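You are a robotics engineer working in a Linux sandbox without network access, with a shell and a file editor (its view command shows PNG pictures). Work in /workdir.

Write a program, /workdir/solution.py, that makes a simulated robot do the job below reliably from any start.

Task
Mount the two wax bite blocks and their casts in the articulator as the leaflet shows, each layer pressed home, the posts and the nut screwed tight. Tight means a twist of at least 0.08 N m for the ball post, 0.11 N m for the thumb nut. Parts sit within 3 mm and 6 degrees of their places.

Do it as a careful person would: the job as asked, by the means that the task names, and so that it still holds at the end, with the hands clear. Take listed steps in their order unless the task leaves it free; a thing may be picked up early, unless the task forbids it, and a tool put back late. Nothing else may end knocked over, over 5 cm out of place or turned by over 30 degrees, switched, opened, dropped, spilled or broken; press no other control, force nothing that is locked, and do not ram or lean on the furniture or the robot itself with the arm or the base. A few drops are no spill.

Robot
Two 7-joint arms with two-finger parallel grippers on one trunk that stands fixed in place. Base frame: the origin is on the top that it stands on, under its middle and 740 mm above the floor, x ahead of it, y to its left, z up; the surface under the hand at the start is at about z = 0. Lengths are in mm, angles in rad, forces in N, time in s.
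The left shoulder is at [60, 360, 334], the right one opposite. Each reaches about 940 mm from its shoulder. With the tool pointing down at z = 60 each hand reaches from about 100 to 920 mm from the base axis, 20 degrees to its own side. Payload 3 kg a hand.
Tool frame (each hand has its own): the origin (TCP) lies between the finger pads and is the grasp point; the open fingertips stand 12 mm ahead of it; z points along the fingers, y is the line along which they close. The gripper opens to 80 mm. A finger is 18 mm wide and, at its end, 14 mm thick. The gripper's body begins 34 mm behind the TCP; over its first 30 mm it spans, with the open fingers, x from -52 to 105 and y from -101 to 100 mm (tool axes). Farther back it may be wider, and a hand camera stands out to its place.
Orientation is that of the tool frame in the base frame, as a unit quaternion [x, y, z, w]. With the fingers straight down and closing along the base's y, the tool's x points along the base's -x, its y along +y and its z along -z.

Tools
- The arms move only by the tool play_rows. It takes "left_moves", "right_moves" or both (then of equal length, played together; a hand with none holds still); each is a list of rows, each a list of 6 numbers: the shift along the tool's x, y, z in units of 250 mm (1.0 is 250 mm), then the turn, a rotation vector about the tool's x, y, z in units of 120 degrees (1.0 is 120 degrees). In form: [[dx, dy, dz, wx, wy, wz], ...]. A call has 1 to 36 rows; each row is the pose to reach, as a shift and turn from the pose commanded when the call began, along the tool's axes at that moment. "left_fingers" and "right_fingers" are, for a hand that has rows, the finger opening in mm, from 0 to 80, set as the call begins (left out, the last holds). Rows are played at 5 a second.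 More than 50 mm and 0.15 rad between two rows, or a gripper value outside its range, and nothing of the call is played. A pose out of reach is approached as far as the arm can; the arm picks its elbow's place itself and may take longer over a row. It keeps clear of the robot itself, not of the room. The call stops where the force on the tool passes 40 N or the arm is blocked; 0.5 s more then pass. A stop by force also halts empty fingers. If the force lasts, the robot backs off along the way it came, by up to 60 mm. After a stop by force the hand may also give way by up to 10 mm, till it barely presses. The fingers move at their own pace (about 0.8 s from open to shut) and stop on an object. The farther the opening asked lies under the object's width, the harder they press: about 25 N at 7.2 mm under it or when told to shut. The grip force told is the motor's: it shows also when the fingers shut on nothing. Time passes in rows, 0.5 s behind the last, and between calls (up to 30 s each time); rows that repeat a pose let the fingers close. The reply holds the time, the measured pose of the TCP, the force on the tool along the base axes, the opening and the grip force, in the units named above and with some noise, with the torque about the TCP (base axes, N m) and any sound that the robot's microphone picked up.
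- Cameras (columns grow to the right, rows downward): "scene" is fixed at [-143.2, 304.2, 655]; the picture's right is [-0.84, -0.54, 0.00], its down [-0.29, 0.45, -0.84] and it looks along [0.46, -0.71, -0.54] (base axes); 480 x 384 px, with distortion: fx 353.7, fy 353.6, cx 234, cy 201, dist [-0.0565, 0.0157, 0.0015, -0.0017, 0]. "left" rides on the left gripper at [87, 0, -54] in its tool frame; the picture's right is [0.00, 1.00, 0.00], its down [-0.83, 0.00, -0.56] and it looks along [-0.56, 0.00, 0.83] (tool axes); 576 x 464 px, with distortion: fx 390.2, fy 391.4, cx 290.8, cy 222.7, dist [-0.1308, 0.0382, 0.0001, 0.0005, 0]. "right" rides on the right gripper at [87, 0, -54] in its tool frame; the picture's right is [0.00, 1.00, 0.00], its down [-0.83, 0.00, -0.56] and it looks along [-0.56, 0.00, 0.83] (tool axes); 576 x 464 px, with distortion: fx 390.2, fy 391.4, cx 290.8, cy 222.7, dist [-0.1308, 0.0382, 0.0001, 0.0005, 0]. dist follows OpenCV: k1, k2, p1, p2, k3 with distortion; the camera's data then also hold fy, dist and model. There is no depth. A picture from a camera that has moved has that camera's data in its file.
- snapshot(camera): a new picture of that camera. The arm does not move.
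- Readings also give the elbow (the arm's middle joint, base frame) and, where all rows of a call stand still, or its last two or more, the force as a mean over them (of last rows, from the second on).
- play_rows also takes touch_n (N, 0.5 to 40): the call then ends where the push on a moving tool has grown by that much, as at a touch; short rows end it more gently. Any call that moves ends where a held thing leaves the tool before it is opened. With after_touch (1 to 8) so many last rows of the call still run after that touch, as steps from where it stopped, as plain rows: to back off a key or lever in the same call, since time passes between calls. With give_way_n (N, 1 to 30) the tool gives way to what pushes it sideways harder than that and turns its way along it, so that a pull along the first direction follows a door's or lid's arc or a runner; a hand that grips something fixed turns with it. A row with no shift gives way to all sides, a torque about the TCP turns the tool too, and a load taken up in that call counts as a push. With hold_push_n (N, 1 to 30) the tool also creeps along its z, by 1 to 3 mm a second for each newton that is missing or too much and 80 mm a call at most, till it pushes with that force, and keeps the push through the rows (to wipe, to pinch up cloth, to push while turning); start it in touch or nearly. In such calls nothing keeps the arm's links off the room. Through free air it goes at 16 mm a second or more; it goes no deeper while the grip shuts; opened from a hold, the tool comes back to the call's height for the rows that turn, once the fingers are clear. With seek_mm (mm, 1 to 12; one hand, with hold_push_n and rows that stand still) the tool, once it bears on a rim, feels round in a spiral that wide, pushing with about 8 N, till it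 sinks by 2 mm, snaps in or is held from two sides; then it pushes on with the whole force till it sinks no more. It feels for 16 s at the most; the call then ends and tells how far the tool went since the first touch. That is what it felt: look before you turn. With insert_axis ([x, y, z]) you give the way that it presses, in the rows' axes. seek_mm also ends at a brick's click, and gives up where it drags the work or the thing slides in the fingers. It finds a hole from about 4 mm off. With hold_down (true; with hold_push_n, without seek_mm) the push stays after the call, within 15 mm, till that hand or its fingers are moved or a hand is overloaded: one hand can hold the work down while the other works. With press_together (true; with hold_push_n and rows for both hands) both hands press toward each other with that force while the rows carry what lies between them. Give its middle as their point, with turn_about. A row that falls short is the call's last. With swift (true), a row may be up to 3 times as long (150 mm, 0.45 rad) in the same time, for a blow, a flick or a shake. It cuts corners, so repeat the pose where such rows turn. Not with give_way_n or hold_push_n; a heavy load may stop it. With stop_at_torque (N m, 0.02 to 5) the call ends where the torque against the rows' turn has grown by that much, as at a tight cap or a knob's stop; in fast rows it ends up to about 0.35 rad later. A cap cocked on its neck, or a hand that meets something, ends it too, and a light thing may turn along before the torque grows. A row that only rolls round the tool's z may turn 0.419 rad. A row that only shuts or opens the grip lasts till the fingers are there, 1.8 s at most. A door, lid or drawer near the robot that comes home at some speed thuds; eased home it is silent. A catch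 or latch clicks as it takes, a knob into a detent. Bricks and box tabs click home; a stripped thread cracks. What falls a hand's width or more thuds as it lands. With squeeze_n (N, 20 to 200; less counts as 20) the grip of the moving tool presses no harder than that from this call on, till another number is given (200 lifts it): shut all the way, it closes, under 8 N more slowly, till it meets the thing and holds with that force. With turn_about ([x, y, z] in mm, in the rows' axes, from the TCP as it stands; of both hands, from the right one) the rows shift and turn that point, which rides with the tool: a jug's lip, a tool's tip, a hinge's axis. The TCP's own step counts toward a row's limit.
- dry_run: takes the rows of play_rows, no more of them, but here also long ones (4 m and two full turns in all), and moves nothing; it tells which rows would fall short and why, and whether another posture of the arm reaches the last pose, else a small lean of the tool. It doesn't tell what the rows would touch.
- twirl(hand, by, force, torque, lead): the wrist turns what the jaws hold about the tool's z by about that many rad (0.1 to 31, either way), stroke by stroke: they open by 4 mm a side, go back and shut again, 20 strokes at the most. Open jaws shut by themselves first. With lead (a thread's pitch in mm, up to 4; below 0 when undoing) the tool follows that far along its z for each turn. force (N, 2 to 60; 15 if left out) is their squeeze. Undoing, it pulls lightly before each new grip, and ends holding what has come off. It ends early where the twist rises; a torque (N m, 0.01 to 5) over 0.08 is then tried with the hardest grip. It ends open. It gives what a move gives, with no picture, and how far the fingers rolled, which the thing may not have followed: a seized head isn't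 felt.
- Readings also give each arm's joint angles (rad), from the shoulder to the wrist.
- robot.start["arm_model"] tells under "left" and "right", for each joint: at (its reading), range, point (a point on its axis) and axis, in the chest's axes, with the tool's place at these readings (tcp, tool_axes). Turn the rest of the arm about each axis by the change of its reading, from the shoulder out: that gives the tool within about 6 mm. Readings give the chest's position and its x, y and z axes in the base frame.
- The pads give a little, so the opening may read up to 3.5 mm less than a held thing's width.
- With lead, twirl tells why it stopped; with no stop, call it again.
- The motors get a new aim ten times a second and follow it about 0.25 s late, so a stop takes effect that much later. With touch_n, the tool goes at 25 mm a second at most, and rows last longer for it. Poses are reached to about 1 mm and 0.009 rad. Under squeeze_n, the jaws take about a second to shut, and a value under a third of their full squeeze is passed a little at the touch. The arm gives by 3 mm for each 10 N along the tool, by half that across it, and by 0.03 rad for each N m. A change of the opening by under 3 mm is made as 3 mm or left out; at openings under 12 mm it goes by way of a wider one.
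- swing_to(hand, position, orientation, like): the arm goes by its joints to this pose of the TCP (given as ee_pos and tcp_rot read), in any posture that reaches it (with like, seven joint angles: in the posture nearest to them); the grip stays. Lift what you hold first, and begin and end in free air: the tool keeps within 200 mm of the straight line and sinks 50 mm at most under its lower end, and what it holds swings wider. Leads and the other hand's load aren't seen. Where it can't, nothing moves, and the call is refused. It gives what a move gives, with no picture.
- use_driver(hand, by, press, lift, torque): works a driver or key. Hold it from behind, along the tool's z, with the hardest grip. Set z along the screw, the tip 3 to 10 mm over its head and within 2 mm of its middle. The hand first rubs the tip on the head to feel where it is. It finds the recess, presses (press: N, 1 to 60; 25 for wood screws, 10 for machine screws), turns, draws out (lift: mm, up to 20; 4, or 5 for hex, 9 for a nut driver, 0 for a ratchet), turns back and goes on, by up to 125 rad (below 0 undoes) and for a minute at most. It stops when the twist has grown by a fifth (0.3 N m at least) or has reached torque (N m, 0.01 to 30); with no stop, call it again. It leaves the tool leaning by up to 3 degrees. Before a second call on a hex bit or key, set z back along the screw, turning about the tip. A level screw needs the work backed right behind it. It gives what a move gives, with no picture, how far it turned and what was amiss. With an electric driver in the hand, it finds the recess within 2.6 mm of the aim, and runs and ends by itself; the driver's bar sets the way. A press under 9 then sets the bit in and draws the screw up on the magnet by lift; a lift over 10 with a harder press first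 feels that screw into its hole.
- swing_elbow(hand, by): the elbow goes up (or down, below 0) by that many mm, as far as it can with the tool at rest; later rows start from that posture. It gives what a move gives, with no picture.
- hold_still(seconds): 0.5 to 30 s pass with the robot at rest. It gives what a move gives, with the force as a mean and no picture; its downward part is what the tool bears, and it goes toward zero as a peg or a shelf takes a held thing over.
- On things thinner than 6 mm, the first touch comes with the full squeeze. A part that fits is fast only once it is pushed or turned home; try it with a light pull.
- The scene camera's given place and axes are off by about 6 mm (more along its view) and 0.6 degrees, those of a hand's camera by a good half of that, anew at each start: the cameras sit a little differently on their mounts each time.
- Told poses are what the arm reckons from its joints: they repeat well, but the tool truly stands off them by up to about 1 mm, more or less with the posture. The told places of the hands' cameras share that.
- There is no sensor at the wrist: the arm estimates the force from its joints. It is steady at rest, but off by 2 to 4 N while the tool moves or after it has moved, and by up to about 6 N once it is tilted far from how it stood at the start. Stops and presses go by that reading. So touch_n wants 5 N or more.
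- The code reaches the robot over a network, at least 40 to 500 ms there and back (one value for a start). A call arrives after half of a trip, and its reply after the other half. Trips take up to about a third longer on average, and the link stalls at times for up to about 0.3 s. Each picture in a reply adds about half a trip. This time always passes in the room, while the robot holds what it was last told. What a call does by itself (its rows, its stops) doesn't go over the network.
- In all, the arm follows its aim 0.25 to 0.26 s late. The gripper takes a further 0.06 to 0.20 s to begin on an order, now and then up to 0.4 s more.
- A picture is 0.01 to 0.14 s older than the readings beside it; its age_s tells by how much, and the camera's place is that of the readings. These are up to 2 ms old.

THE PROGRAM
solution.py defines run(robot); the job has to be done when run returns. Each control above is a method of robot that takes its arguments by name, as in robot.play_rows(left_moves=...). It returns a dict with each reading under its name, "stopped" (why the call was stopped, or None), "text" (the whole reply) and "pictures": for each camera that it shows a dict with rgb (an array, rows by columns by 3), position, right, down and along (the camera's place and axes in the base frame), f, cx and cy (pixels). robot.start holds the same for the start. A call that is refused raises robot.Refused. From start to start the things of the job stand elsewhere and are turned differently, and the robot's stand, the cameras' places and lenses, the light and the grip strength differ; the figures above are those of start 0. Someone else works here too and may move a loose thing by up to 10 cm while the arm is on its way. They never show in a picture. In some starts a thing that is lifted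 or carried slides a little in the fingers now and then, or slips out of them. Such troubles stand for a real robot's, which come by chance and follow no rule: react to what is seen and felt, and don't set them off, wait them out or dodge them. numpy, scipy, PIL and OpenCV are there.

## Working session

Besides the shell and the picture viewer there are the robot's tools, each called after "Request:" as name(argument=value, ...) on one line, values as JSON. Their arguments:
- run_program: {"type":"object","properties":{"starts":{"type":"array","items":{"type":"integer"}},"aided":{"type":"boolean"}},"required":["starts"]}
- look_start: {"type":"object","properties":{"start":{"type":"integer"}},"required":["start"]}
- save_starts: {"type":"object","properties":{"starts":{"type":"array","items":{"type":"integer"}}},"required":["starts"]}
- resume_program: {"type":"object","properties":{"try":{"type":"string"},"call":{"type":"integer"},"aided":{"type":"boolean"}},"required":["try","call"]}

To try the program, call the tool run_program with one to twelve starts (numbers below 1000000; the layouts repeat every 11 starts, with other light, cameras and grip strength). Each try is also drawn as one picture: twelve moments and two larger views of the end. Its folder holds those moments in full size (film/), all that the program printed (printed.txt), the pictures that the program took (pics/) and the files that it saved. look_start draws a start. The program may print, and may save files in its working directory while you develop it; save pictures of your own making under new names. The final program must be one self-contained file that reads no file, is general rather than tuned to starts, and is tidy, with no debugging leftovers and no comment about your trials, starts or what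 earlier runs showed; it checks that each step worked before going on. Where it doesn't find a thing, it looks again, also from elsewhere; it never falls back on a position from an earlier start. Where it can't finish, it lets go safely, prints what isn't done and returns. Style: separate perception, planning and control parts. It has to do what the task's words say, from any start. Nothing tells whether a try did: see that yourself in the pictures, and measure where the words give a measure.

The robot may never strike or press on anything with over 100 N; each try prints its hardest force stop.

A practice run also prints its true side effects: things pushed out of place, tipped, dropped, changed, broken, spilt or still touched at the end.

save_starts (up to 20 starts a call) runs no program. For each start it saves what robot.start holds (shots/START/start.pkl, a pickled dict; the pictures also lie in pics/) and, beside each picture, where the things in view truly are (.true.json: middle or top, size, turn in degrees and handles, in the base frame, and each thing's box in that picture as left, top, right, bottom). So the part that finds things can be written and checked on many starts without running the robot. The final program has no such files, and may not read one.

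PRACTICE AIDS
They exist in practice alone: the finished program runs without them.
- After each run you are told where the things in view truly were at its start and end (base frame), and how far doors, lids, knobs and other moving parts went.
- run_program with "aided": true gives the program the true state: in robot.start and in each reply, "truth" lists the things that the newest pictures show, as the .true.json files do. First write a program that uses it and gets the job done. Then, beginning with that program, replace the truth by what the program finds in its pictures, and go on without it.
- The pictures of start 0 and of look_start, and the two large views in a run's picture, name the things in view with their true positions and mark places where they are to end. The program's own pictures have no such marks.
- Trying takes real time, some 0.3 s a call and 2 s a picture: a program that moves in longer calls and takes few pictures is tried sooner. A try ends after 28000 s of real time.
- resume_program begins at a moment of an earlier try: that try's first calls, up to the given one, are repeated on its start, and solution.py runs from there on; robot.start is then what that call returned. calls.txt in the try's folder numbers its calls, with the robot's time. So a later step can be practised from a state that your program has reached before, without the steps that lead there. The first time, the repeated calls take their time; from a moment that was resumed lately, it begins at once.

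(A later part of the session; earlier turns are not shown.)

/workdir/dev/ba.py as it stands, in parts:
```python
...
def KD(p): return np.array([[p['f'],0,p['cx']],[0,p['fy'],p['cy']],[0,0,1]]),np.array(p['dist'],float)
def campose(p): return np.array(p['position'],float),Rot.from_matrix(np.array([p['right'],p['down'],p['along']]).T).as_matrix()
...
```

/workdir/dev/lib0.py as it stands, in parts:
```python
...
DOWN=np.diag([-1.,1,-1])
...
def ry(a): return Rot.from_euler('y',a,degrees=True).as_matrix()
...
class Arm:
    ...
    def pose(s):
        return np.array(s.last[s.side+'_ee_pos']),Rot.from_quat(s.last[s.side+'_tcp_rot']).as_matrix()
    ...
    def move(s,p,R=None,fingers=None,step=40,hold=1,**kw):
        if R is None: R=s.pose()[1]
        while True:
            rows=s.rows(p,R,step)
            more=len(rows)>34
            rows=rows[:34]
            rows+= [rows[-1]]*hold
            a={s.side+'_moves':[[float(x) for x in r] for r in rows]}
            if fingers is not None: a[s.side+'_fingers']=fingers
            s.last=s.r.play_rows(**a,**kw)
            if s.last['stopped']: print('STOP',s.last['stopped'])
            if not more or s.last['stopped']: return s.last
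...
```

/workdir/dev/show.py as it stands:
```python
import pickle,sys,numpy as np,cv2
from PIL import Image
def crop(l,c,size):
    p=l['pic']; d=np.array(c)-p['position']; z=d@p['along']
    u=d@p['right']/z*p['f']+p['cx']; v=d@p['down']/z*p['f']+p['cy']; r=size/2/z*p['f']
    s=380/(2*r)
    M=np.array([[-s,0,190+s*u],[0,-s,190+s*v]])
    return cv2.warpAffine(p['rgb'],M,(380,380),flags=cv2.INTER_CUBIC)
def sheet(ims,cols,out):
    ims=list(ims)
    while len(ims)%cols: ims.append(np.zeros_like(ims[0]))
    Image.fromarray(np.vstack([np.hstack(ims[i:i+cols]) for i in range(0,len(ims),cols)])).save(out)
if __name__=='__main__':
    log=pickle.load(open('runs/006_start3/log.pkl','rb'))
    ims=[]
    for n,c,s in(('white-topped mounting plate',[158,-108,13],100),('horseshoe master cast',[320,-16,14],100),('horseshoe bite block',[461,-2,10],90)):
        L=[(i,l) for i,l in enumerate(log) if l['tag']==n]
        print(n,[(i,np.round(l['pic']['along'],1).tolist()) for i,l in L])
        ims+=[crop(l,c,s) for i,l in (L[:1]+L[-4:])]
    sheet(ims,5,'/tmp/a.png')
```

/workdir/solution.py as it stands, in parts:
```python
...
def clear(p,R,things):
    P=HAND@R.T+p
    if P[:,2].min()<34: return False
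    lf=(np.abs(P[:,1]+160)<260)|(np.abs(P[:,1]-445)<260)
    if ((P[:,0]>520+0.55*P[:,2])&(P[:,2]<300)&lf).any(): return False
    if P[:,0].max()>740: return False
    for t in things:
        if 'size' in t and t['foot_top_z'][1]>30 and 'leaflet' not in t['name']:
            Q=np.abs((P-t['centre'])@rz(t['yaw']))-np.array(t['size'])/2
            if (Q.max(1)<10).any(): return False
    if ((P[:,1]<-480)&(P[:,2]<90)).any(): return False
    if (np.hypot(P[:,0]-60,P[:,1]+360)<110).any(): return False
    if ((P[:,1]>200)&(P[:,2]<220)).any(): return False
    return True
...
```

```bash
cd /workdir; python3 dev/ba.py runs/007_start7 | grep -A1 mount; python3 - <<'E'
import pickle,sys,numpy as np,cv2
sys.path.insert(0,'/workdir/dev')
from show import *
log=pickle.load(open('/workdir/runs/007_start7/log.pkl','rb'))
ims=[]
for n,c,s in(('palate bite block',[127,-206,10],90),('keyed master cast',[334,-283,13],100),('blue-topped mounting plate',[424,-332,19],100),('ball post',[292,-372,80],140)):
    L=[(i,l) for i,l in enumerate(log) if l['tag']==n]
    print(n,[(i,np.round(l['pic']['along'],1).tolist()) for i,l in L])
    ims+=[crop(l,c,s) for i,l in (L[:1]+L[-4:])]
sheet(ims,5,'/tmp/a.png')
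E
```

```text
65 mount [-1.179  0.614  2.909 -0.425  5.67   0.799] plane [ -9.28  -27.643  -1.075] rms px 0.2513273374548045
sd [0.288 0.374 0.608 0.644 0.937 0.993]
--
73 mount [-1.051  0.121  0.109  2.327  0.08  -9.42 ] plane [ -9.683 -29.114  -1.658] rms px 0.233770996940823
sd [0.277 0.325 0.637 0.607 0.818 0.979]
palate bite block [(42, [0.0, -0.0, -1.0]), (43, [0.1, -0.2, -1.0]), (44, [0.1, -0.2, -1.0]), (45, [0.1, -0.2, -1.0]), (46, [0.1, -0.2, -1.0])]
keyed master cast [(75, [0.0, 0.0, -1.0]), (76, [-0.0, 0.0, -1.0]), (77, [-0.6, -0.6, -0.6]), (78, [-0.0, -1.0, -0.3]), (79, [-0.7, -0.7, -0.3])]
blue-topped mounting plate [(80, [0.0, -0.0, -1.0]), (81, [0.0, 0.0, -1.0]), (82, [0.0, 0.5, -0.9]), (83, [0.5, -0.0, -0.9]), (84, [-0.6, 0.6, -0.6]), (85, [0.7, -0.7, -0.3]), (86, [-0.0, -1.0, -0.3])]
ball post [(87, [-0.6, 0.6, -0.6]), (88, [-0.7, 0.7, -0.3]), (89, [-0.0, 1.0, -0.3]), (90, [0.0, -1.0, -0.3]), (91, [-0.7, -0.7, -0.3])]
```

View /tmp/a.png

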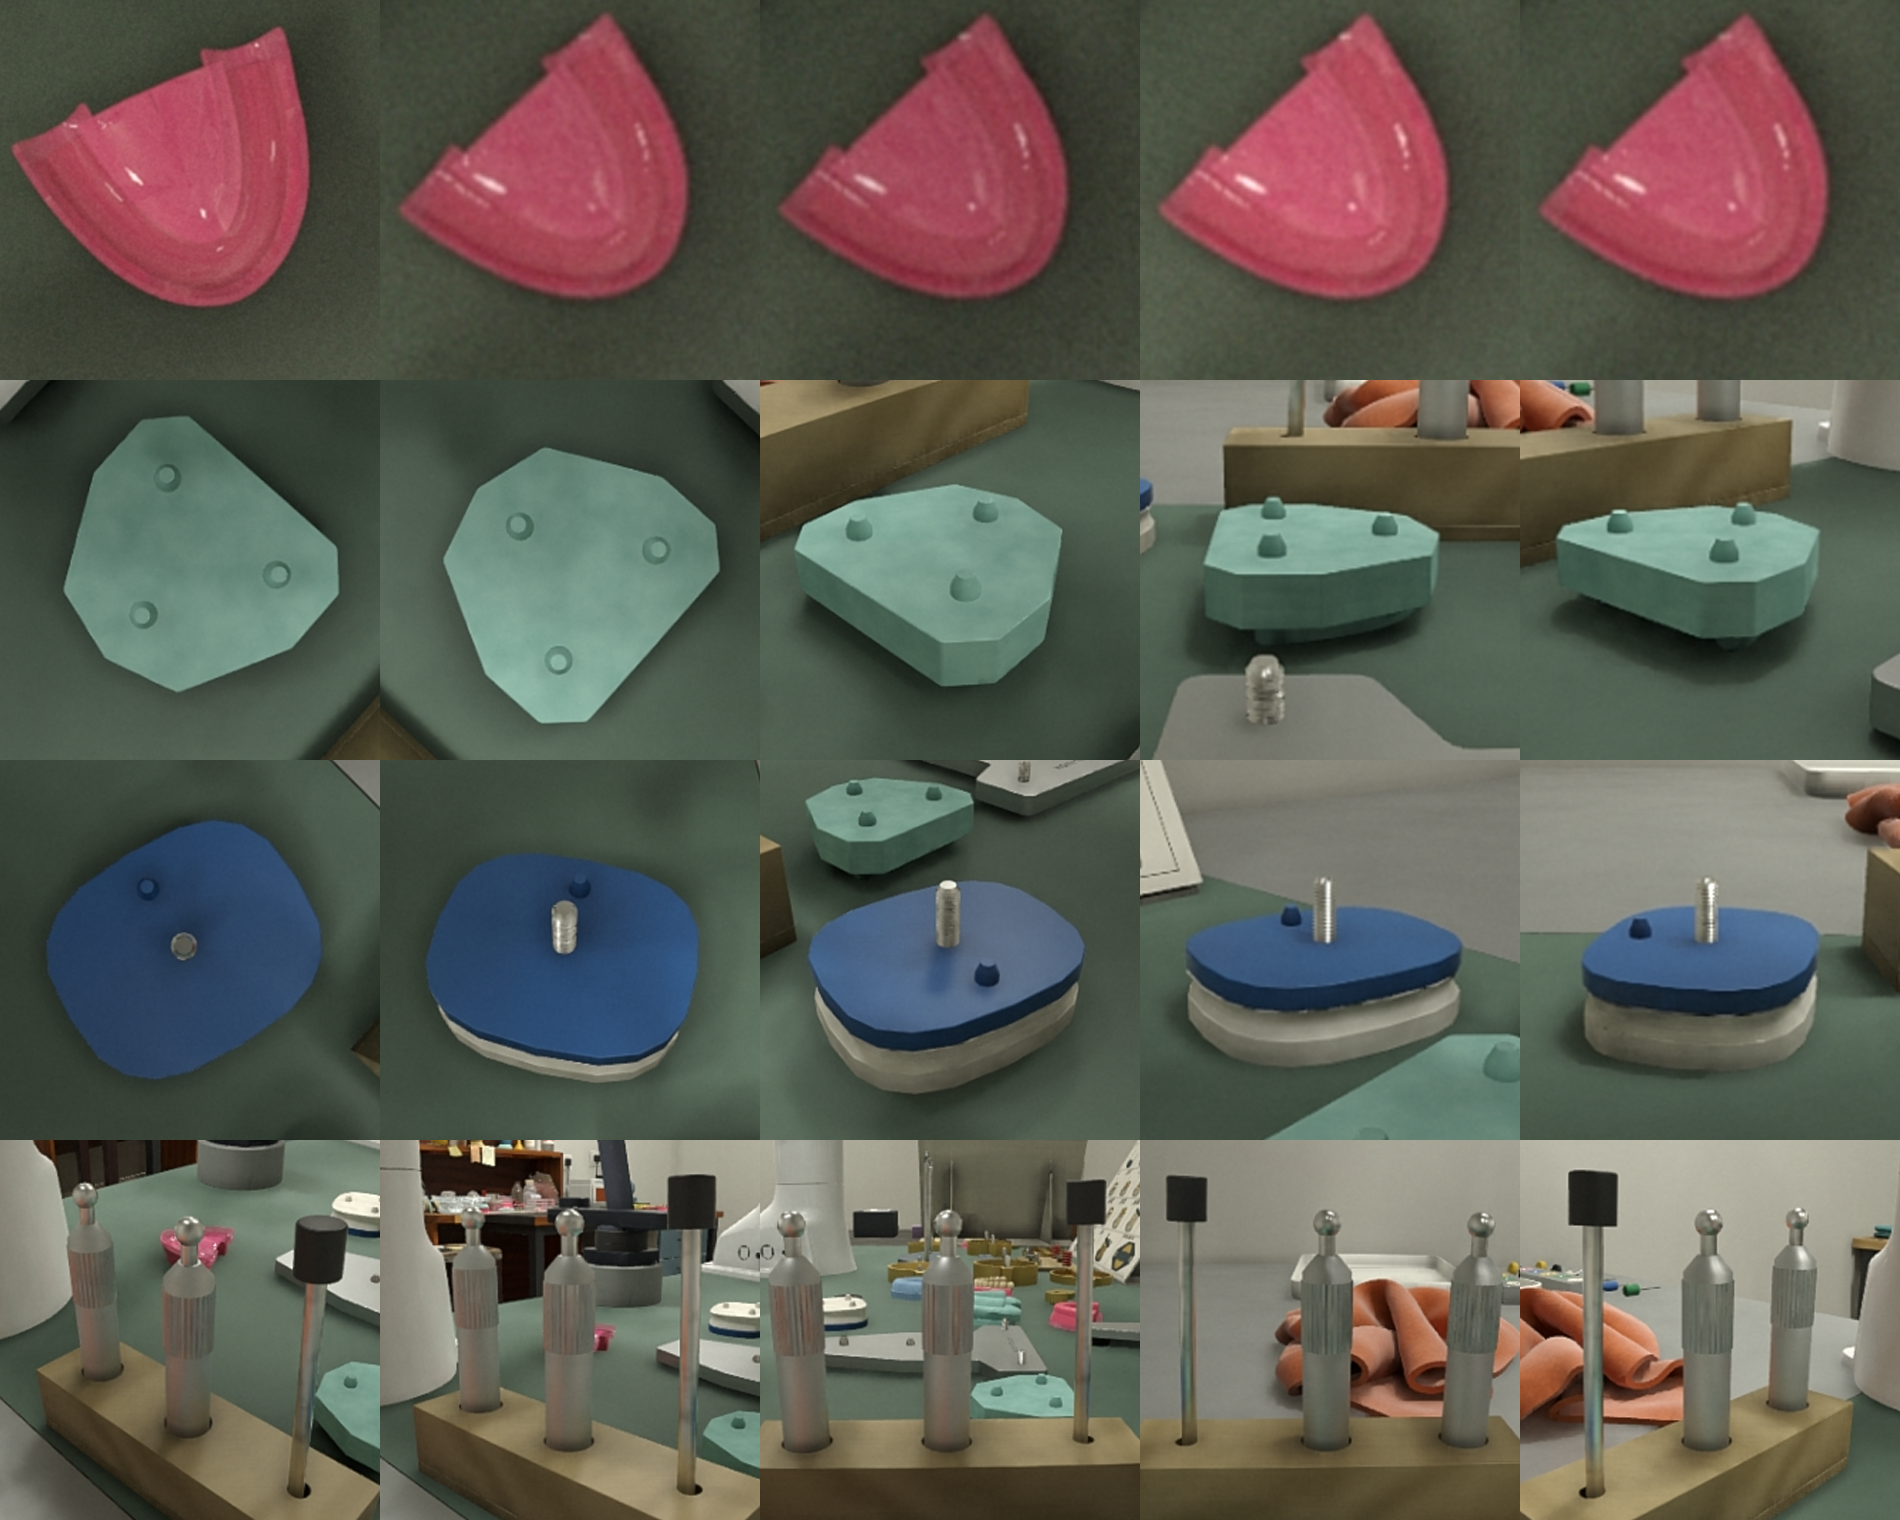

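```bash
cd /workdir; cat > dev/data.py <<'E'
import pickle,json,numpy as np,cv2,sys
from scipy.spatial.transform import Rotation as Rot
sys.path.insert(0,'/workdir/dev')
from ba import campose,KD
from show import sheet
def rz(a): return Rot.from_euler('z',a,degrees=True).as_matrix()
class V:
    def __init__(s,l,cal):
        s.l=l; s.pic=l['pic']; s.rgb=l['pic']['rgb']; t,R=campose(s.pic); s.K,s.D=KD(s.pic); s.tag=l['tag']; s.side=l['side']
        s.t=t+R@cal[:3]; s.R=R@Rot.from_rotvec(cal[3:]/1000).as_matrix()
    def proj(s,X):
        c=(np.asarray(X,float).reshape(-1,3)-s.t)@s.R
        return cv2.projectPoints(c[:,None],np.zeros(3),np.zeros(3),s.K,s.D)[0][:,0]
def load(run):
    log=pickle.load(open(f'/workdir/runs/{run}/log.pkl','rb')); cal=pickle.load(open(f'/workdir/runs/{run}/cal.pkl','rb'))
    return [V(l,cal[l['side']]) for l in log]
def truth(s):
    T={}
    for c in('scene','left','right'):
        for t in json.load(open(f'/workdir/shots/{s}/pics/000_{c}.true.json'))['things']: T[t['name']]=t
    return T
def rect(v,o,a,b,ha,hb,s,grid=10,gamma=0.7):
    """plane through o with axes a (right), b (up)"""
    u=np.arange(-ha*s,ha*s)/s; w=-np.arange(-hb*s,hb*s)/s
    U,W=np.meshgrid(u,w); X=o+U[...,None]*a+W[...,None]*b
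    px=v.proj(X).reshape(U.shape+(2,)).astype(np.float32)
    im=cv2.remap(v.rgb,px[...,0],px[...,1],cv2.INTER_CUBIC); im=(255*(im/255)**gamma).astype(np.uint8)
    ov=im.copy()
    for g in np.arange(-200,201,grid):
        x=int((g+ha)*s); y=int((hb-g)*s); c=(255,255,0) if g==0 else (0,0,0)
        cv2.line(ov,(x,0),(x,im.shape[0]),c,1); cv2.line(ov,(0,y),(im.shape[1],y),c,1)
    im=cv2.addWeighted(im,0.75,ov,0.25,0)
    for g in np.arange(-200,201,grid):
        cv2.putText(im,str(g),(int((g+ha)*s)+1,10),0,0.33,(255,255,0)); cv2.putText(im,str(g),(0,int((hb-g)*s)-1),0,0.33,(255,255,0))
    return im
E
python3 - <<'E'
import sys; sys.path.insert(0,'/workdir/dev')
from data import *
A=load('006_start3'); B=load('007_start7'); TA=truth(3); TB=truth(7)
def top(Vs,T,n,z,ha,hb,s,k=0):
    t=T[n]; R=rz(t['yaw']); c=np.array([*t['centre'][:2],z])
    L=sorted([v for v in Vs if v.tag==n],key=lambda v:v.R[2,2])
    return rect(L[k],c,R[:,0],R[:,1],ha,hb,s)
sheet([top(B,TB,'articulator base',12,75,92,5),top(A,TA,'articulator top arm',17,75,92,5)],2,'/tmp/a.png')
sheet([top(B,TB,n,z,42,42,7) for n,z in(('white-topped mounting plate',20),('horseshoe master cast',17),('horseshoe bite block',2),('palate bite block',17),('keyed master cast',21),('blue-topped mounting plate',20))],3,'/tmp/b.png')
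E
```

```text
(no output)
```

View /tmp/a.png

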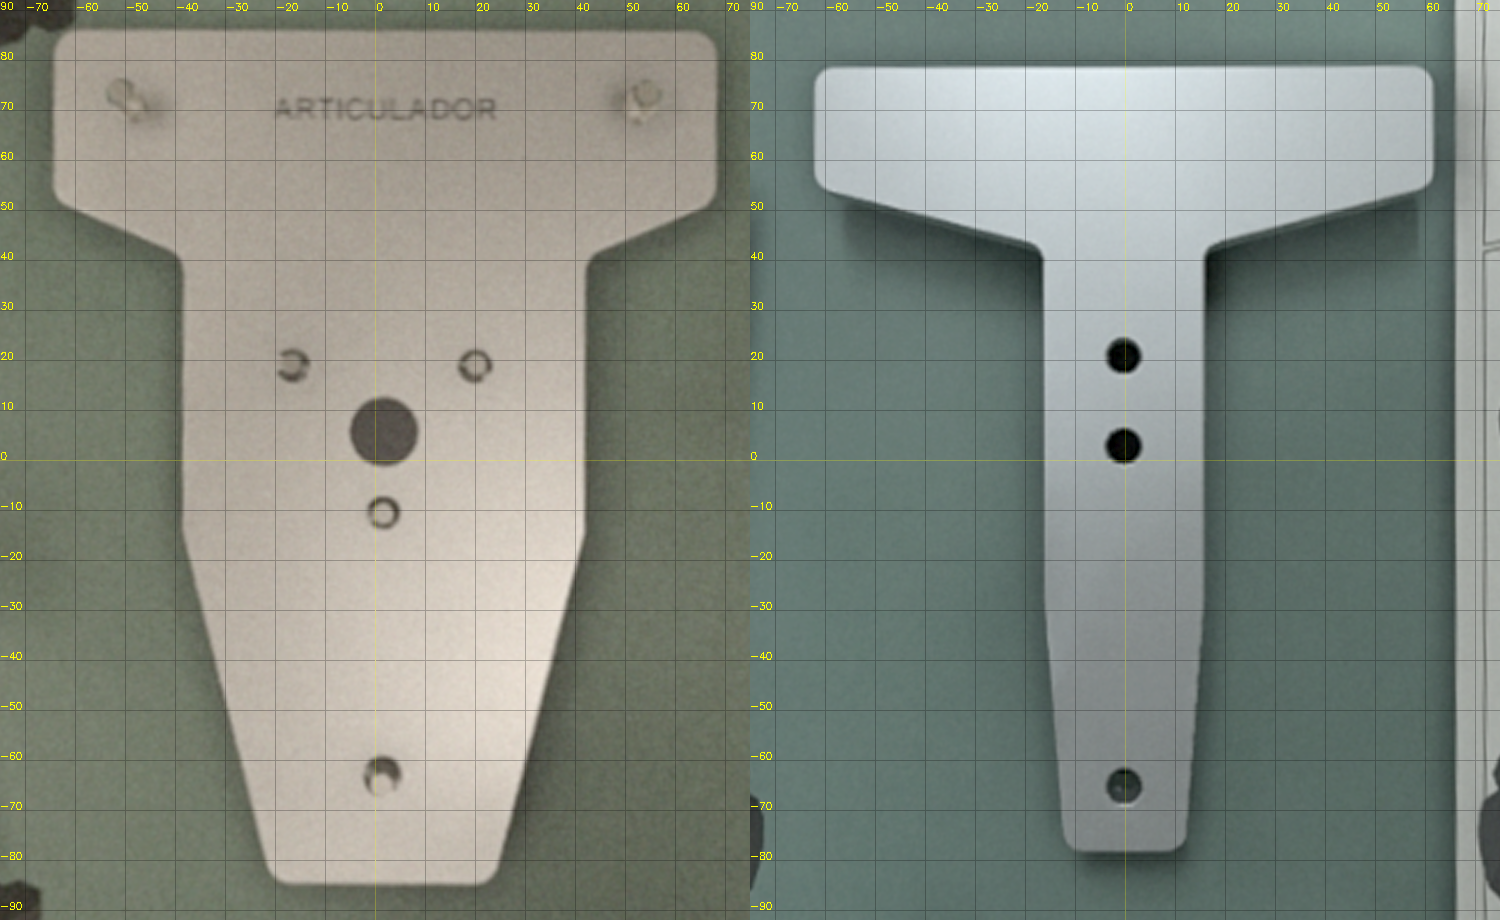

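View /tmp/b.png

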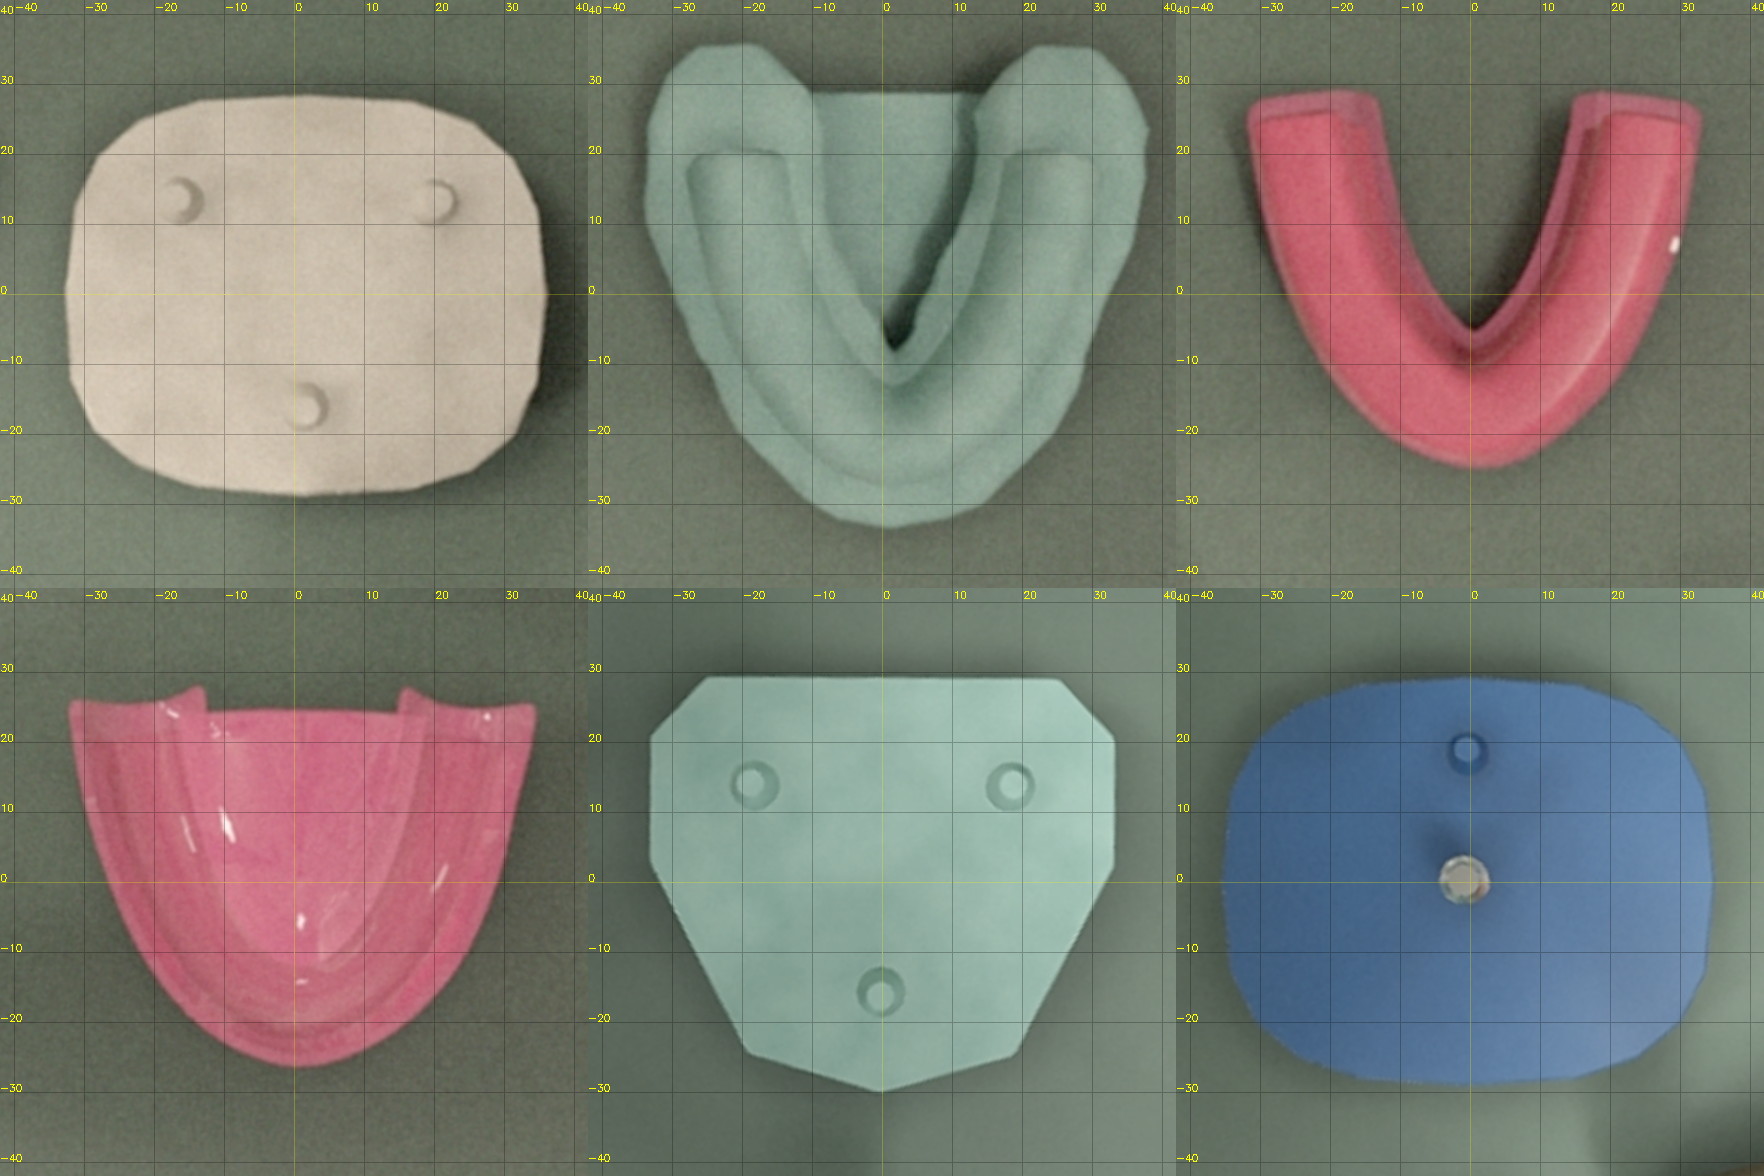

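```bash
cd /workdir; cat > dev/lib1.py <<'E'
import sys; sys.path.insert(0,'/workdir/dev')
from lib0 import *
from kin import *
np.set_printoptions(precision=1,suppress=True,linewidth=200)
KNOWN=('time','left','right','chest')
def extra(o): return ' | '.join(l for l in o['text'].split('\n') if not l.startswith(KNOWN))
class A(Arm):
    def __init__(s,robot,side):
        super().__init__(robot,side); s.T={}; s.take(robot.start); s.log=[]
    def take(s,o):
        for t in o.get('truth',[]):
            n=t['name']
            if n=='ball post':
                s.T.setdefault('posts',[]); 
            s.T[n]=t
        s.posts=[t for t in o.get('truth',[]) if t['name']=='ball post'] or getattr(s,'posts',[])
    def see(s,cam=None):
        o=s.r.snapshot(camera=cam or s.side); s.take(o); return o
    def F(s): return np.array(s.last[s.side+'_ft_force'])
    def rep(s,tag):
        print(tag,s.pose()[0],'F',s.F(),'w',s.last[s.side+'_width'],s.last[s.side+'_grasp_force'],extra(s.last))
    def still(s,n=3,**kw):
        a={s.side+'_moves':[[0.]*6]*n}
        if 'fingers' in kw: a[s.side+'_fingers']=kw.pop('fingers')
        s.last=s.r.play_rows(**a,**kw); return s.last
    def rel(s,d,n=1,hold=2,**kw):
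        R=s.pose()[1]; d=R.T@np.array(d,float)/250
        rows=[[float(x) for x in np.r_[d*k/n,0,0,0]] for k in range(1,n+1)]; rows+=[rows[-1]]*hold
        s.last=s.r.play_rows(**{s.side+'_moves':rows},**kw); return s.last
    def fine(s,p,R,**kw):
        s.move(p,R,hold=2,**kw)
        if np.linalg.norm(s.pose()[0]-p)>0.3 and not s.last['stopped']: s.move(p,R,hold=2)
    def frame(s,n):
        t=s.T[n]; return np.array([*t['centre'][:2],t['foot_top_z'][0]]),rz(t['yaw'])
    def pt(s,n):
        t=s.T[n]; print('   TRUE',n,t['centre'],t['yaw'],t['tilt'],t['foot_top_z'])
E
cat > dev/e5.py <<'E'
import sys; sys.path.insert(0,'/workdir/dev')
from lib1 import *
# name, centre offset y in stack frame, grasp y, grasp z, guess of bottom z when home
L=[('white-topped mounting plate',0,0,17,12),('horseshoe master cast',1,12,19,32),('horseshoe bite block',-3.5,12,16,52),
   ('palate bite block',-3.5,12,18,71),('keyed master cast',-0.5,11,21,80),('blue-topped mounting plate',0,0,18,101)]
def run(robot):
    a=A(robot,'right'); l=A(robot,'left'); l.move([400,300,350],DOWN); a.last=l.last
    a.see('scene')
    pb,Rb=a.frame('articulator base'); pb=pb+Rb@[0,5,0]
    for n,oy,gy,gz,zb in L:
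        print('=====',n)
        p,R=a.frame(n); tilt=30
        G=rz(90)@ry(tilt)@DOWN
        g=p+R@[0,gy,gz]
        a.move(np.r_[a.pose()[0][:2],220]); a.move([max(g[0],260),g[1],220],R@G,fingers=80); a.move(g+[0,0,60],R@G); a.see()
        a.fine(g,R@G,step=15); a.rep('at')
        a.still(8,fingers=0,squeeze_n=40); a.rep('grip')
        a.move(g+[0,0,40],R@G,step=15); a.see(); a.pt(n); a.rep('lift')
        a.move([max(g[0],260),g[1],200],R@G)
        t=pb+Rb@[0,oy+gy,zb+gz]
        a.move(np.r_[t[:2],200],Rb@G); a.fine(t+[0,0,16],Rb@G); a.see(); a.pt(n); a.still(); a.rep('hover'); F0=a.F()
        for i in range(30):
            a.rel([0,0,-2 if abs(a.F()[2]-F0[2])<3 else -1.2]); a.rep('  down')
            if abs(a.F()[2]-F0[2])>28 or a.last['stopped']: break
        a.see(); a.pt(n)
        for i in range(12):
            a.rel([0,0,2]); a.rep('  up')
            if (a.F()[2]-F0[2])<-3: break
        a.rel([0,0,-2]); a.still(6,fingers=80); a.rep('open')
        a.rel([0,0,60],3); a.see(); a.pt(n); a.pt('articulator base')
E
cp dev/e5.py solution.py
```

```text
(no output)
```

Request:
run_program(starts=[3], aided=true)

```text
start 3: the program ran to its end; ended at 424 s after 305 calls; force stops 3, the hardest at 62 N; side effects: ar low rim broken; picture: runs/008_start3/film.png
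truly, at the start (base frame, mm): articulator base middle [302.0, -163.0, 12.0], turned -96.0 degrees; articulator top arm middle [475.0, -162.0, 9.0], turned 0.0 degrees; incisal pin middle [346.0, -383.0, 69.0], turned -81.0 degrees; white-topped mounting plate middle [158.0, -108.0, 13.0], turned -81.0 degrees; horseshoe master cast middle [320.0, -16.0, 14.0], turned -98.0 degrees; horseshoe bite block middle [461.0, -2.0, 10.0], turned -78.0 degrees; palate bite block middle [212.0, -298.0, 10.0], turned -100.0 degrees; keyed master cast middle [343.0, -299.0, 13.0], turned -88.0 degrees; blue-topped mounting plate middle [477.0, -305.0, 19.0], turned -71.0 degrees; ball post middle [241.0, -399.0, 64.0], turned 99.0 degrees; ball post middle [295.0, -390.0, 64.0], turned 99.0 degrees; incisal table middle [138.0, 9.0, 7.0], turned 115.0 degrees; thumb nut middle [430.0, 64.0, 8.0], turned 90.0 degrees; post holder middle [295.0, -390.0, 17.0], turned -81.0 degrees; bite leaflet middle [642.0, -160.0, 133.0], turned -90.0 degrees; orange towel middle [251.0, -583.0, 18.0], its own corners [[272.0, -569.0, 3.0], [321.0, -685.0, 12.0], [185.0, -613.0, 6.0], [235.0, -440.0, 3.0]], 34% lying open
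truly, at the end (base frame, mm): articulator base middle [302.0, -163.0, 12.0], turned -96.0 degrees; articulator top arm middle [475.0, -162.0, 9.0], turned 0.0 degrees; incisal pin middle [346.0, -385.0, 69.0], turned -82.0 degrees; white-topped mounting plate middle [307.0, -164.0, 26.0], turned -96.0 degrees; horseshoe master cast middle [306.0, -163.0, 47.0], turned -95.0 degrees; horseshoe bite block middle [204.0, -127.0, 17.0], turned -123.0 degrees; palate bite block middle [212.0, -298.0, 10.0], turned -100.0 degrees; keyed master cast middle [405.0, -203.0, 30.0], turned -93.0 degrees; blue-topped mounting plate middle [432.0, -204.0, 29.0], turned -93.0 degrees; ball post middle [241.0, -399.0, 64.0], turned 98.0 degrees; ball post middle [295.0, -392.0, 64.0], turned 97.0 degrees; incisal table middle [138.0, 9.0, 7.0], turned 115.0 degrees; thumb nut middle [430.0, 64.0, 8.0], turned 90.0 degrees; post holder middle [295.0, -392.0, 17.0], turned -83.0 degrees; waxed lower denture middle [340.0, 130.0, 11.0], turned -84.0 degrees; bite leaflet middle [642.0, -160.0, 133.0], turned -90.0 degrees
 at 62 N
  down [ 308.9 -163.5  104.3] F [-3.8 -2.8 25.3] w 69.7 31.2 heard: pop | stops so far: 3, the hardest at 62 N
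  down [ 309.1 -163.6  104.1] F [-2.7 -1.4 26.6] w 69.7 30.5 heard: snap | stops so far: 3, the hardest at 62 N
  down [ 309.3 -163.9  102.9] F [-2.1 -1.5 25.8] w 69.7 31.0 stops so far: 3, the hardest at 62 N
  down [ 309.6 -164.1  101.7] F [-1.8 -1.7 25.9] w 69.7 31.6 stops so far: 3, the hardest at 62 N
  down [ 310.1 -163.9  101. ] F [ 1.5 -1.5 12. ] w 69.7 31.6 stops so far: 3, the hardest at 62 N
  down [ 309.1 -163.2   96.8] F [ 0.1  1.2 11.5] w 69.7 30.8 heard: snap | stops so far: 3, the hardest at 62 N
  down [ 309.2 -163.4   96.8] F [ 0.   2.4 16.2] w 69.7 30.7 stops so far: 3, the hardest at 62 N
  down [ 309.4 -163.3   96.7] F [ 0.3 -0.2 20.5] w 69.7 31.3 stops so far: 3, the hardest at 62 N
  down [ 309.6 -163.3   96.5] F [-1.7 -1.1 26. ] w 69.7 31.1 stops so far: 3, the hardest at 62 N
  down [ 309.7 -163.2   95.8] F [-2.1 -2.3 29.9] w 69.7 31.5 stops so far: 3, the hardest at 62 N
   TRUE blue-topped mounting plate [309.0, -163.0, 100.0] -98.0 0 [81.0, 119.0]
  up [ 309.8 -163.3   95.8] F [-0.3 -1.4 21.6] w 69.7 31.3 stops so far: 3, the hardest at 62 N
  up [ 309.8 -163.4   95.8] F [ 2.1 -0.1 12.1] w 69.7 31.6 stops so far: 3, the hardest at 62 N
  up [ 309.1 -163.7   96. ] F [3.5 1.2 4.1] w 69.7 31.0 stops so far: 3, the hardest at 62 N
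  up [ 308.  -163.5   96.4] F [ 1.8 -0.8  0.1] w 69.7 31.2 stops so far: 3, the hardest at 62 N
  up [ 306.8 -164.    98.2] F [-0.8 -0.6 -1.7] w 69.7 31.3 stops so far: 3, the hardest at 62 N
  up [ 306.4 -164.    99.9] F [-0.5 -0.6 -1.7] w 69.7 30.6 stops so far: 3, the hardest at 62 N
  up [ 306.9 -163.8  101.8] F [-0.6 -0.3 -1.4] w 69.7 31.0 stops so far: 3, the hardest at 62 N
  up [ 306.8 -163.7  103.4] F [ 0.1 -0.4 -1.8] w 69.7 30.9 stops so far: 3, the hardest at 62 N
  up [ 306.8 -163.8  106.4] F [-0.9 -0.4 -2.5] w 69.7 30.9 stops so far: 3, the hardest at 62 N
  up [ 306.8 -163.9  108. ] F [-1.3 -1.5 -2.9] w 69.7 31.0 stops so far: 3, the hardest at 62 N
  up [ 306.7 -163.6  109.3] F [-1.1 -1.4 -2.5] w 69.7 31.2 stops so far: 3, the hardest at 62 N
  up [ 306.8 -164.   111.5] F [-0.2 -1.4 -2.4] w 69.7 31.4 stops so far: 3, the hardest at 62 N
open [ 307.1 -163.4  110.1] F [-0.3 -0.5  0. ] w 79.9 0.0 stops so far: 3, the hardest at 62 N
   TRUE blue-topped mounting plate [432.0, -204.0, 29.0] -93.0 90 [-1.0, 59.0]
   TRUE articulator base [302.0, -163.0, 12.0] -96.0 0 [0.0, 23.0]
```

```bash
cd /workdir; sed 's/stops so far.*//' runs/008_start3/printed.txt | head -125 | grep -v '  up' | cut -c1-170
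```

```text
===== white-topped mounting plate
at [ 157.9 -107.8   17. ] F [ 0.4 -0.7 -1.3] w 79.9 0.1 
grip [ 157.9 -107.8   17. ] F [ 0.3 -0.9 -1.1] w 69.7 30.6 
   TRUE white-topped mounting plate [158.0, -108.0, 53.0] -81.0 1 [40.0, 66.0]
lift [ 157.8 -107.8   57.7] F [ 0.1 -2.9 -2.4] w 69.7 30.6 
   TRUE white-topped mounting plate [308.0, -164.0, 40.0] -96.0 1 [27.0, 53.0]
hover [ 307.4 -163.5   44.8] F [ 0.1 -0.6 -1.1] w 69.7 30.5 
  down [ 307.4 -163.7   42.7] F [ 1.4  0.  -0.5] w 69.7 30.9 
  down [ 307.3 -163.5   41. ] F [ 1.7  0.4 -0.6] w 69.7 31.0 
  down [ 307.3 -163.5   38.8] F [ 1.2 -0.2 -0.5] w 69.7 30.9 
  down [ 307.5 -163.5   36.6] F [ 1.7 -0.1 -0.4] w 69.7 30.9 
  down [ 307.5 -163.5   34.9] F [ 1.9  0.  -0.6] w 69.7 31.0 
  down [ 307.4 -163.5   33. ] F [ 1.1 -0.7 -0.8] w 69.7 30.5 
  down [ 307.4 -163.5   31.5] F [1.4 0.5 2.6] w 69.7 31.1 
  down [ 307.4 -163.5   31.4] F [1.2 0.5 3.9] w 69.7 31.1 
  down [ 307.4 -163.5   31.3] F [0.4 0.6 7.3] w 69.7 30.9 
  down [ 307.5 -163.5   31.2] F [-0.8  0.6 11.2] w 69.7 31.2 
  down [ 307.2 -163.8   29.9] F [-2.2  0.3 15.1] w 69.7 30.8 heard: snap
  down [ 307.2 -163.8   29.9] F [-3.1  0.4 19.1] w 69.7 30.8 
  down [ 307.2 -163.8   29.9] F [-3.8 -0.2 22.4] w 69.7 30.4 
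  down [ 307.3 -163.8   29.4] F [-4.3 -0.6 24.5] w 69.7 31.0 
  down [ 307.3 -163.6   28.9] F [-4.7 -0.3 26. ] w 69.7 30.7 
  down [ 307.6 -163.6   28.1] F [-5.2 -0.7 27.6] w 69.7 30.7 
   TRUE white-topped mounting plate [307.0, -164.0, 26.0] -96.0 0 [13.0, 38.0]
open [ 307.3 -163.6   28.1] F [1.8 0.2 1.2] w 79.6 0.1 
   TRUE white-topped mounting plate [307.0, -164.0, 26.0] -96.0 0 [13.0, 38.0]
   TRUE articulator base [302.0, -163.0, 12.0] -96.0 0 [0.0, 23.0]
===== horseshoe master cast
at [331.6 -17.6  19.1] F [-0.1  0.5 -0.7] w 79.6 0.1 
grip [331.6 -17.7  19. ] F [-0.1  0.4 -0.7] w 70.7 30.8 
   TRUE horseshoe master cast [320.0, -16.0, 54.0] -98.0 1 [39.0, 69.0]
lift [331.8 -17.1  59.3] F [ 0.6  0.2 -0.6] w 70.7 31.1 
   TRUE horseshoe master cast [308.0, -164.0, 62.0] -96.0 0 [48.0, 76.0]
hover [ 320.1 -165.2   67. ] F [-0.5 -0.6 -0.8] w 70.7 30.7 
  down [ 320.4 -165.    65.2] F [-0.2 -0.6 -0.6] w 70.7 30.7 
  down [ 320.3 -165.    63. ] F [ 0.2 -0.8 -0.3] w 70.7 31.0 
  down [ 320.1 -165.1   61.1] F [ 1.2  0.  -0.2] w 70.7 30.2 
  down [ 319.9 -165.1   59.2] F [ 2.   0.5 -0.6] w 70.7 30.8 
  down [ 319.8 -165.2   57.3] F [ 1.9  0.4 -0.1] w 70.7 30.2 
  down [ 319.9 -165.3   57.2] F [-0.3 -0.3  7.3] w 70.7 31.1 
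  down [ 320.6 -165.    57. ] F [ 0.4 -0.4  9.6] w 70.7 30.2 
  down [ 320.6 -165.    57. ] F [ 0.3 -0.4  9.7] w 70.7 30.6 
  down [ 322.5 -165.3   55.9] F [ 2.2 -1.8 11. ] w 70.7 30.4 
  down [ 323.4 -165.5   55. ] F [ 2.5 -1.1 13. ] w 70.7 30.6 
  down [ 324.2 -165.1   54.2] F [ 5.  -4.5 12.2] w 70.7 30.3 
  down [ 324.2 -165.1   54.2] F [ 2.7 -2.3 16.1] w 70.7 30.9 
  down [ 324.3 -165.1   54. ] F [ 0.6 -2.8 23.2] w 70.7 29.8 
  down [ 324.3 -165.1   53.8] F [-0.5 -2.9 26.6] w 70.7 30.6 
  down [ 324.3 -165.2   53.6] F [-1.2 -3.  30. ] w 70.7 30.4 
   TRUE horseshoe master cast [313.0, -164.0, 54.0] -95.0 16 [31.0, 78.0]
open [ 319.7 -165.3   66.8] F [ 0.6 -1.7 -1.2] w 79.9 0.0 
   TRUE horseshoe master cast [306.0, -163.0, 48.0] -96.0 0 [34.0, 62.0]
   TRUE articulator base [302.0, -163.0, 12.0] -96.0 0 [0.0, 23.0]
===== horseshoe bite block
at [472.7   0.7  15.9] F [ 0.6 -1.6 -1.2] w 79.9 0.0 
grip [472.7   0.6  15.7] F [ 0.6 -1.7 -1.2] w 50.7 26.4 heard: crack
   TRUE horseshoe bite block [461.0, -3.0, 52.0] -78.0 2 [40.0, 63.0]
lift [472.4  -0.3  56.1] F [-0.9 -1.3  0.2] w 50.7 26.6 
   TRUE horseshoe bite block [304.0, -163.0, 80.0] -96.0 2 [68.0, 91.0]
hover [ 315.2 -164.4   84.2] F [-1.3 -0.9  1. ] w 51.7 28.7 
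  down [ 315.3 -164.5   82.2] F [-1.1 -1.1  0.2] w 51.7 28.8 
  down [ 315.4 -164.3   80. ] F [-0.5 -0.7  0.8] w 51.7 28.2 
  down [ 315.3 -164.3   78. ] F [-1.  -1.   0.3] w 51.7 28.5 
  down [ 315.4 -164.5   76.5] F [-0.5 -1.5 -0.1] w 51.7 28.5 
  down [ 315.7 -164.4   74.8] F [-0.7 -0.7  0.7] w 51.7 29.2 
  down [ 316.  -164.5   74.5] F [-1.6 -1.4  5.5] w 51.3 28.2 
  down [ 315.9 -164.5   73.5] F [-2.5 -2.3  7.5] w 51.3 27.7 heard: snap
  down [ 315.9 -164.5   73.5] F [-3.  -5.2 13.7] w 51.3 27.6 
  down [ 315.9 -164.5   73.4] F [-4.1 -5.5 17.4] w 51.3 28.0 
  down [ 315.9 -164.4   73.4] F [-5.2 -5.7 21. ] w 51.3 28.1 
  down [ 315.9 -164.5   73.4] F [-6.  -5.9 24.6] w 51.3 28.2 
  down [ 315.9 -164.5   73.3] F [-7.  -6.  28.1] w 51.3 27.9 
  down [ 315.8 -164.4   72.6] F [-7.3 -5.4 29. ] w 51.3 28.0 
  down [ 315.8 -164.4   72.2] F [-10.6  -3.5  35.5] w 51.7 29.0 
   TRUE horseshoe bite block [305.0, -164.0, 69.0] -96.0 1 [58.0, 80.0]
open [ 315.9 -164.3   84.9] F [ 0.7  0.3 -1.2] w 79.6 0.1 
   TRUE horseshoe bite block [204.0, -127.0, 17.0] -123.0 157 [-2.0, 36.0]
   TRUE articulator base [302.0, -163.0, 12.0] -96.0 0 [0.0, 23.0]
===== palate bite block
STOP stopped in row 5 (right hand): the force on the tool passed its limit at 62 N (the readings are from after the stop); the commanded pose is now the measured one
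STOP stopped in row 3 (right hand): the force on the tool passed its limit at 48 N (the readings are from after the stop); the commanded pose is now the measured one
at [ 232.3 -301.1   91.2] F [ 0.2 -0.1 -1.5] w 79.6 0.0 
grip [ 231.8 -301.1   91. ] F [ 0.2 -0.4 -0.6] w 0.0 21.1 
STOP stopped in row 3 (right hand): the force on the tool passed its limit at 51 N (the readings are from after the stop); the commanded pose is now the measured one
   TRUE palate bite block [212.0, -298.0, 10.0] -100.0 0 [0.0, 21.0]
lift [ 232.5 -302.4   84.5] F [ 0.5 -1.3 -0.5] w 6.5 0.1 
   TRUE palate bite block [212.0, -298.0, 10.0] -100.0 0 [0.0, 21.0]
hover [ 315.4 -164.5  104.5] F [-2.1 -1.4 -0.7] w 0.0 0.0 
  down [ 315.3 -164.3  102.5] F [-1.8 -1.3 -0.3] w 0.0 0.1 
  down [ 315.4 -164.4  100.7] F [-2.4 -1.3 -0.1] w 0.0 0.2 
  down [ 315.4 -164.3   98.7] F [-1.2 -0.1 -1.1] w 0.0 0.0 
  down [ 315.4 -164.4   96.7] F [-0.6  0.4 -0.6] w 0.0 0.1 
  down [ 315.6 -164.5   94.8] F [-0.8  0.7 -1.2] w 0.0 0.0 
  down [ 315.2 -164.3   92.5] F [-0.8  1.2 -1.7] w 0.0 0.2 
  down [ 315.7 -164.1   90.9] F [-0.9  0.3 -0.8] w 0.0 0.0 
  down [ 315.9 -164.    88.9] F [-0.5 -0.6 -1. ] w 0.0 0.0 
```

View /workdir/runs/008_start3/film.png

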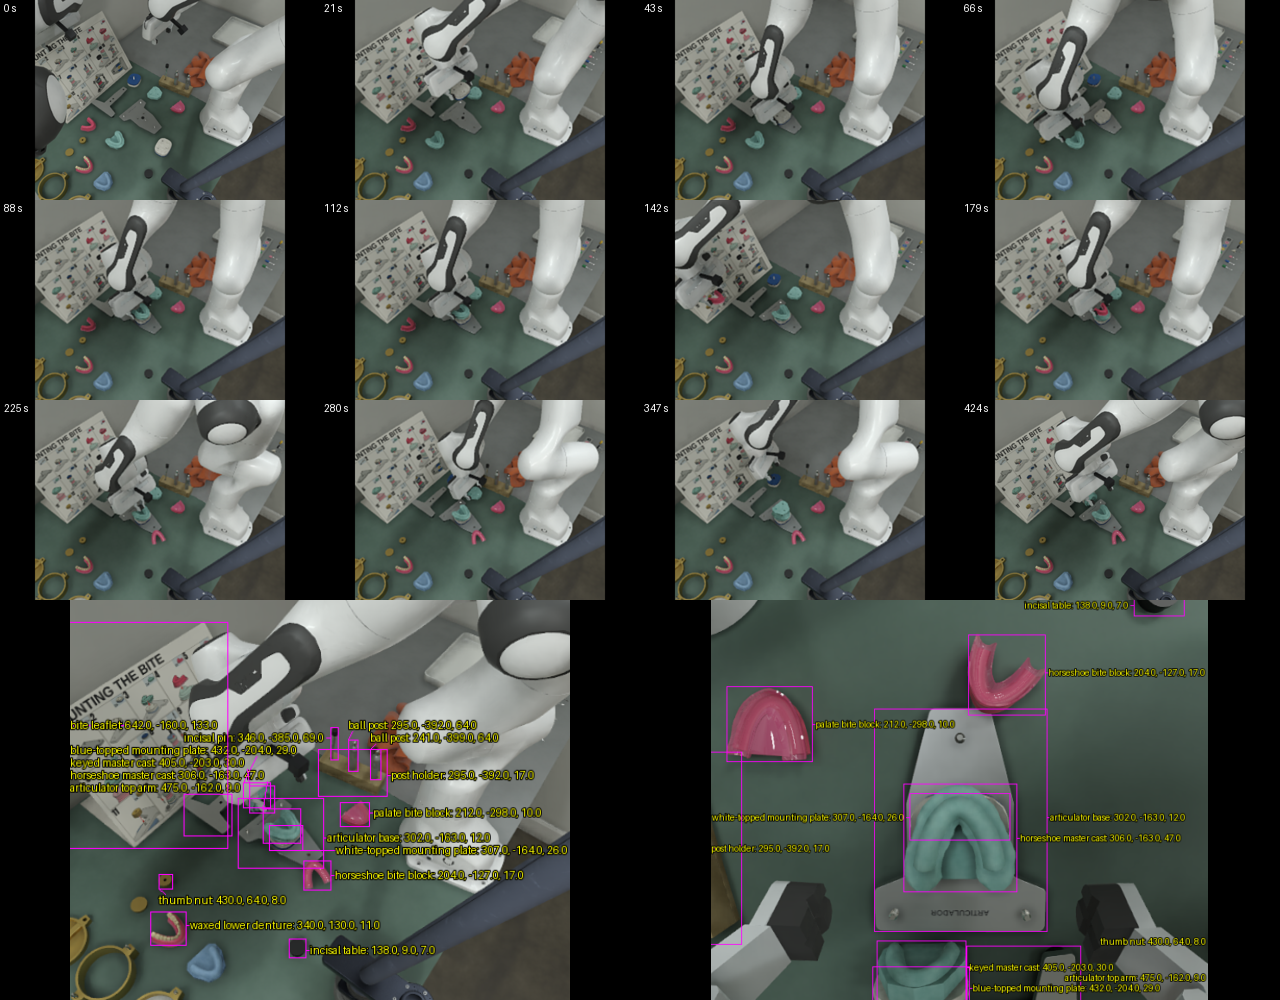

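```bash
cd /workdir; cat > dev/e6.py <<'E'
import sys; sys.path.insert(0,'/workdir/dev')
from lib1 import *
def run(robot):
    a=A(robot,'right'); l=A(robot,'left'); l.move([400,300,350],DOWN); a.last=l.last
    a.see('scene')
    def trial(n,tag,off,yaw,w,sq,tilt=0):
        p,R=a.frame(n); G=R@rz(yaw)@ry(tilt)@DOWN; g=p+R@off
        print('==',n,tag,sq)
        a.move(g+[0,0,60],G,fingers=w); a.fine(g,G,step=15); a.rep('at')
        a.still(8,fingers=0,squeeze_n=sq); a.rep('grip'); a.see(); a.pt(n)
        a.rel([0,0,20],2); a.rep('lift'); a.see(); a.pt(n); a.rel([0,0,-20],4); a.still(6,fingers=w); a.rel([0,0,60],3); a.see(); a.pt(n)
    n='horseshoe bite block'
    a.move([400,-100,250],DOWN); a.move([430,0,150],DOWN)
    trial(n,'wall',[22,12,18],90-15,22,20)
    trial(n,'front',[0,-8,18],0,42,20)
    trial(n,'across front',[0,-4,18],90,80,20)
    trial(n,'across',[0,12,18],90,80,20)
    trial(n,'wall',[22,12,18],90-15,22,200)
    trial(n,'front',[0,-8,18],0,42,200)
    trial(n,'across',[0,12,18],90,80,23)
    a.move([400,-100,250],DOWN)
    n='palate bite block'
    p,R=a.frame(n)
    a.move([300,-200,220],rz(-90)@DOWN)
    trial(n,'frontback',[0,0,18],0,70,20,25)
    trial(n,'frontback',[0,0,18],0,70,200,25)
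E
cp dev/e6.py solution.py
```

```text
(no output)
```

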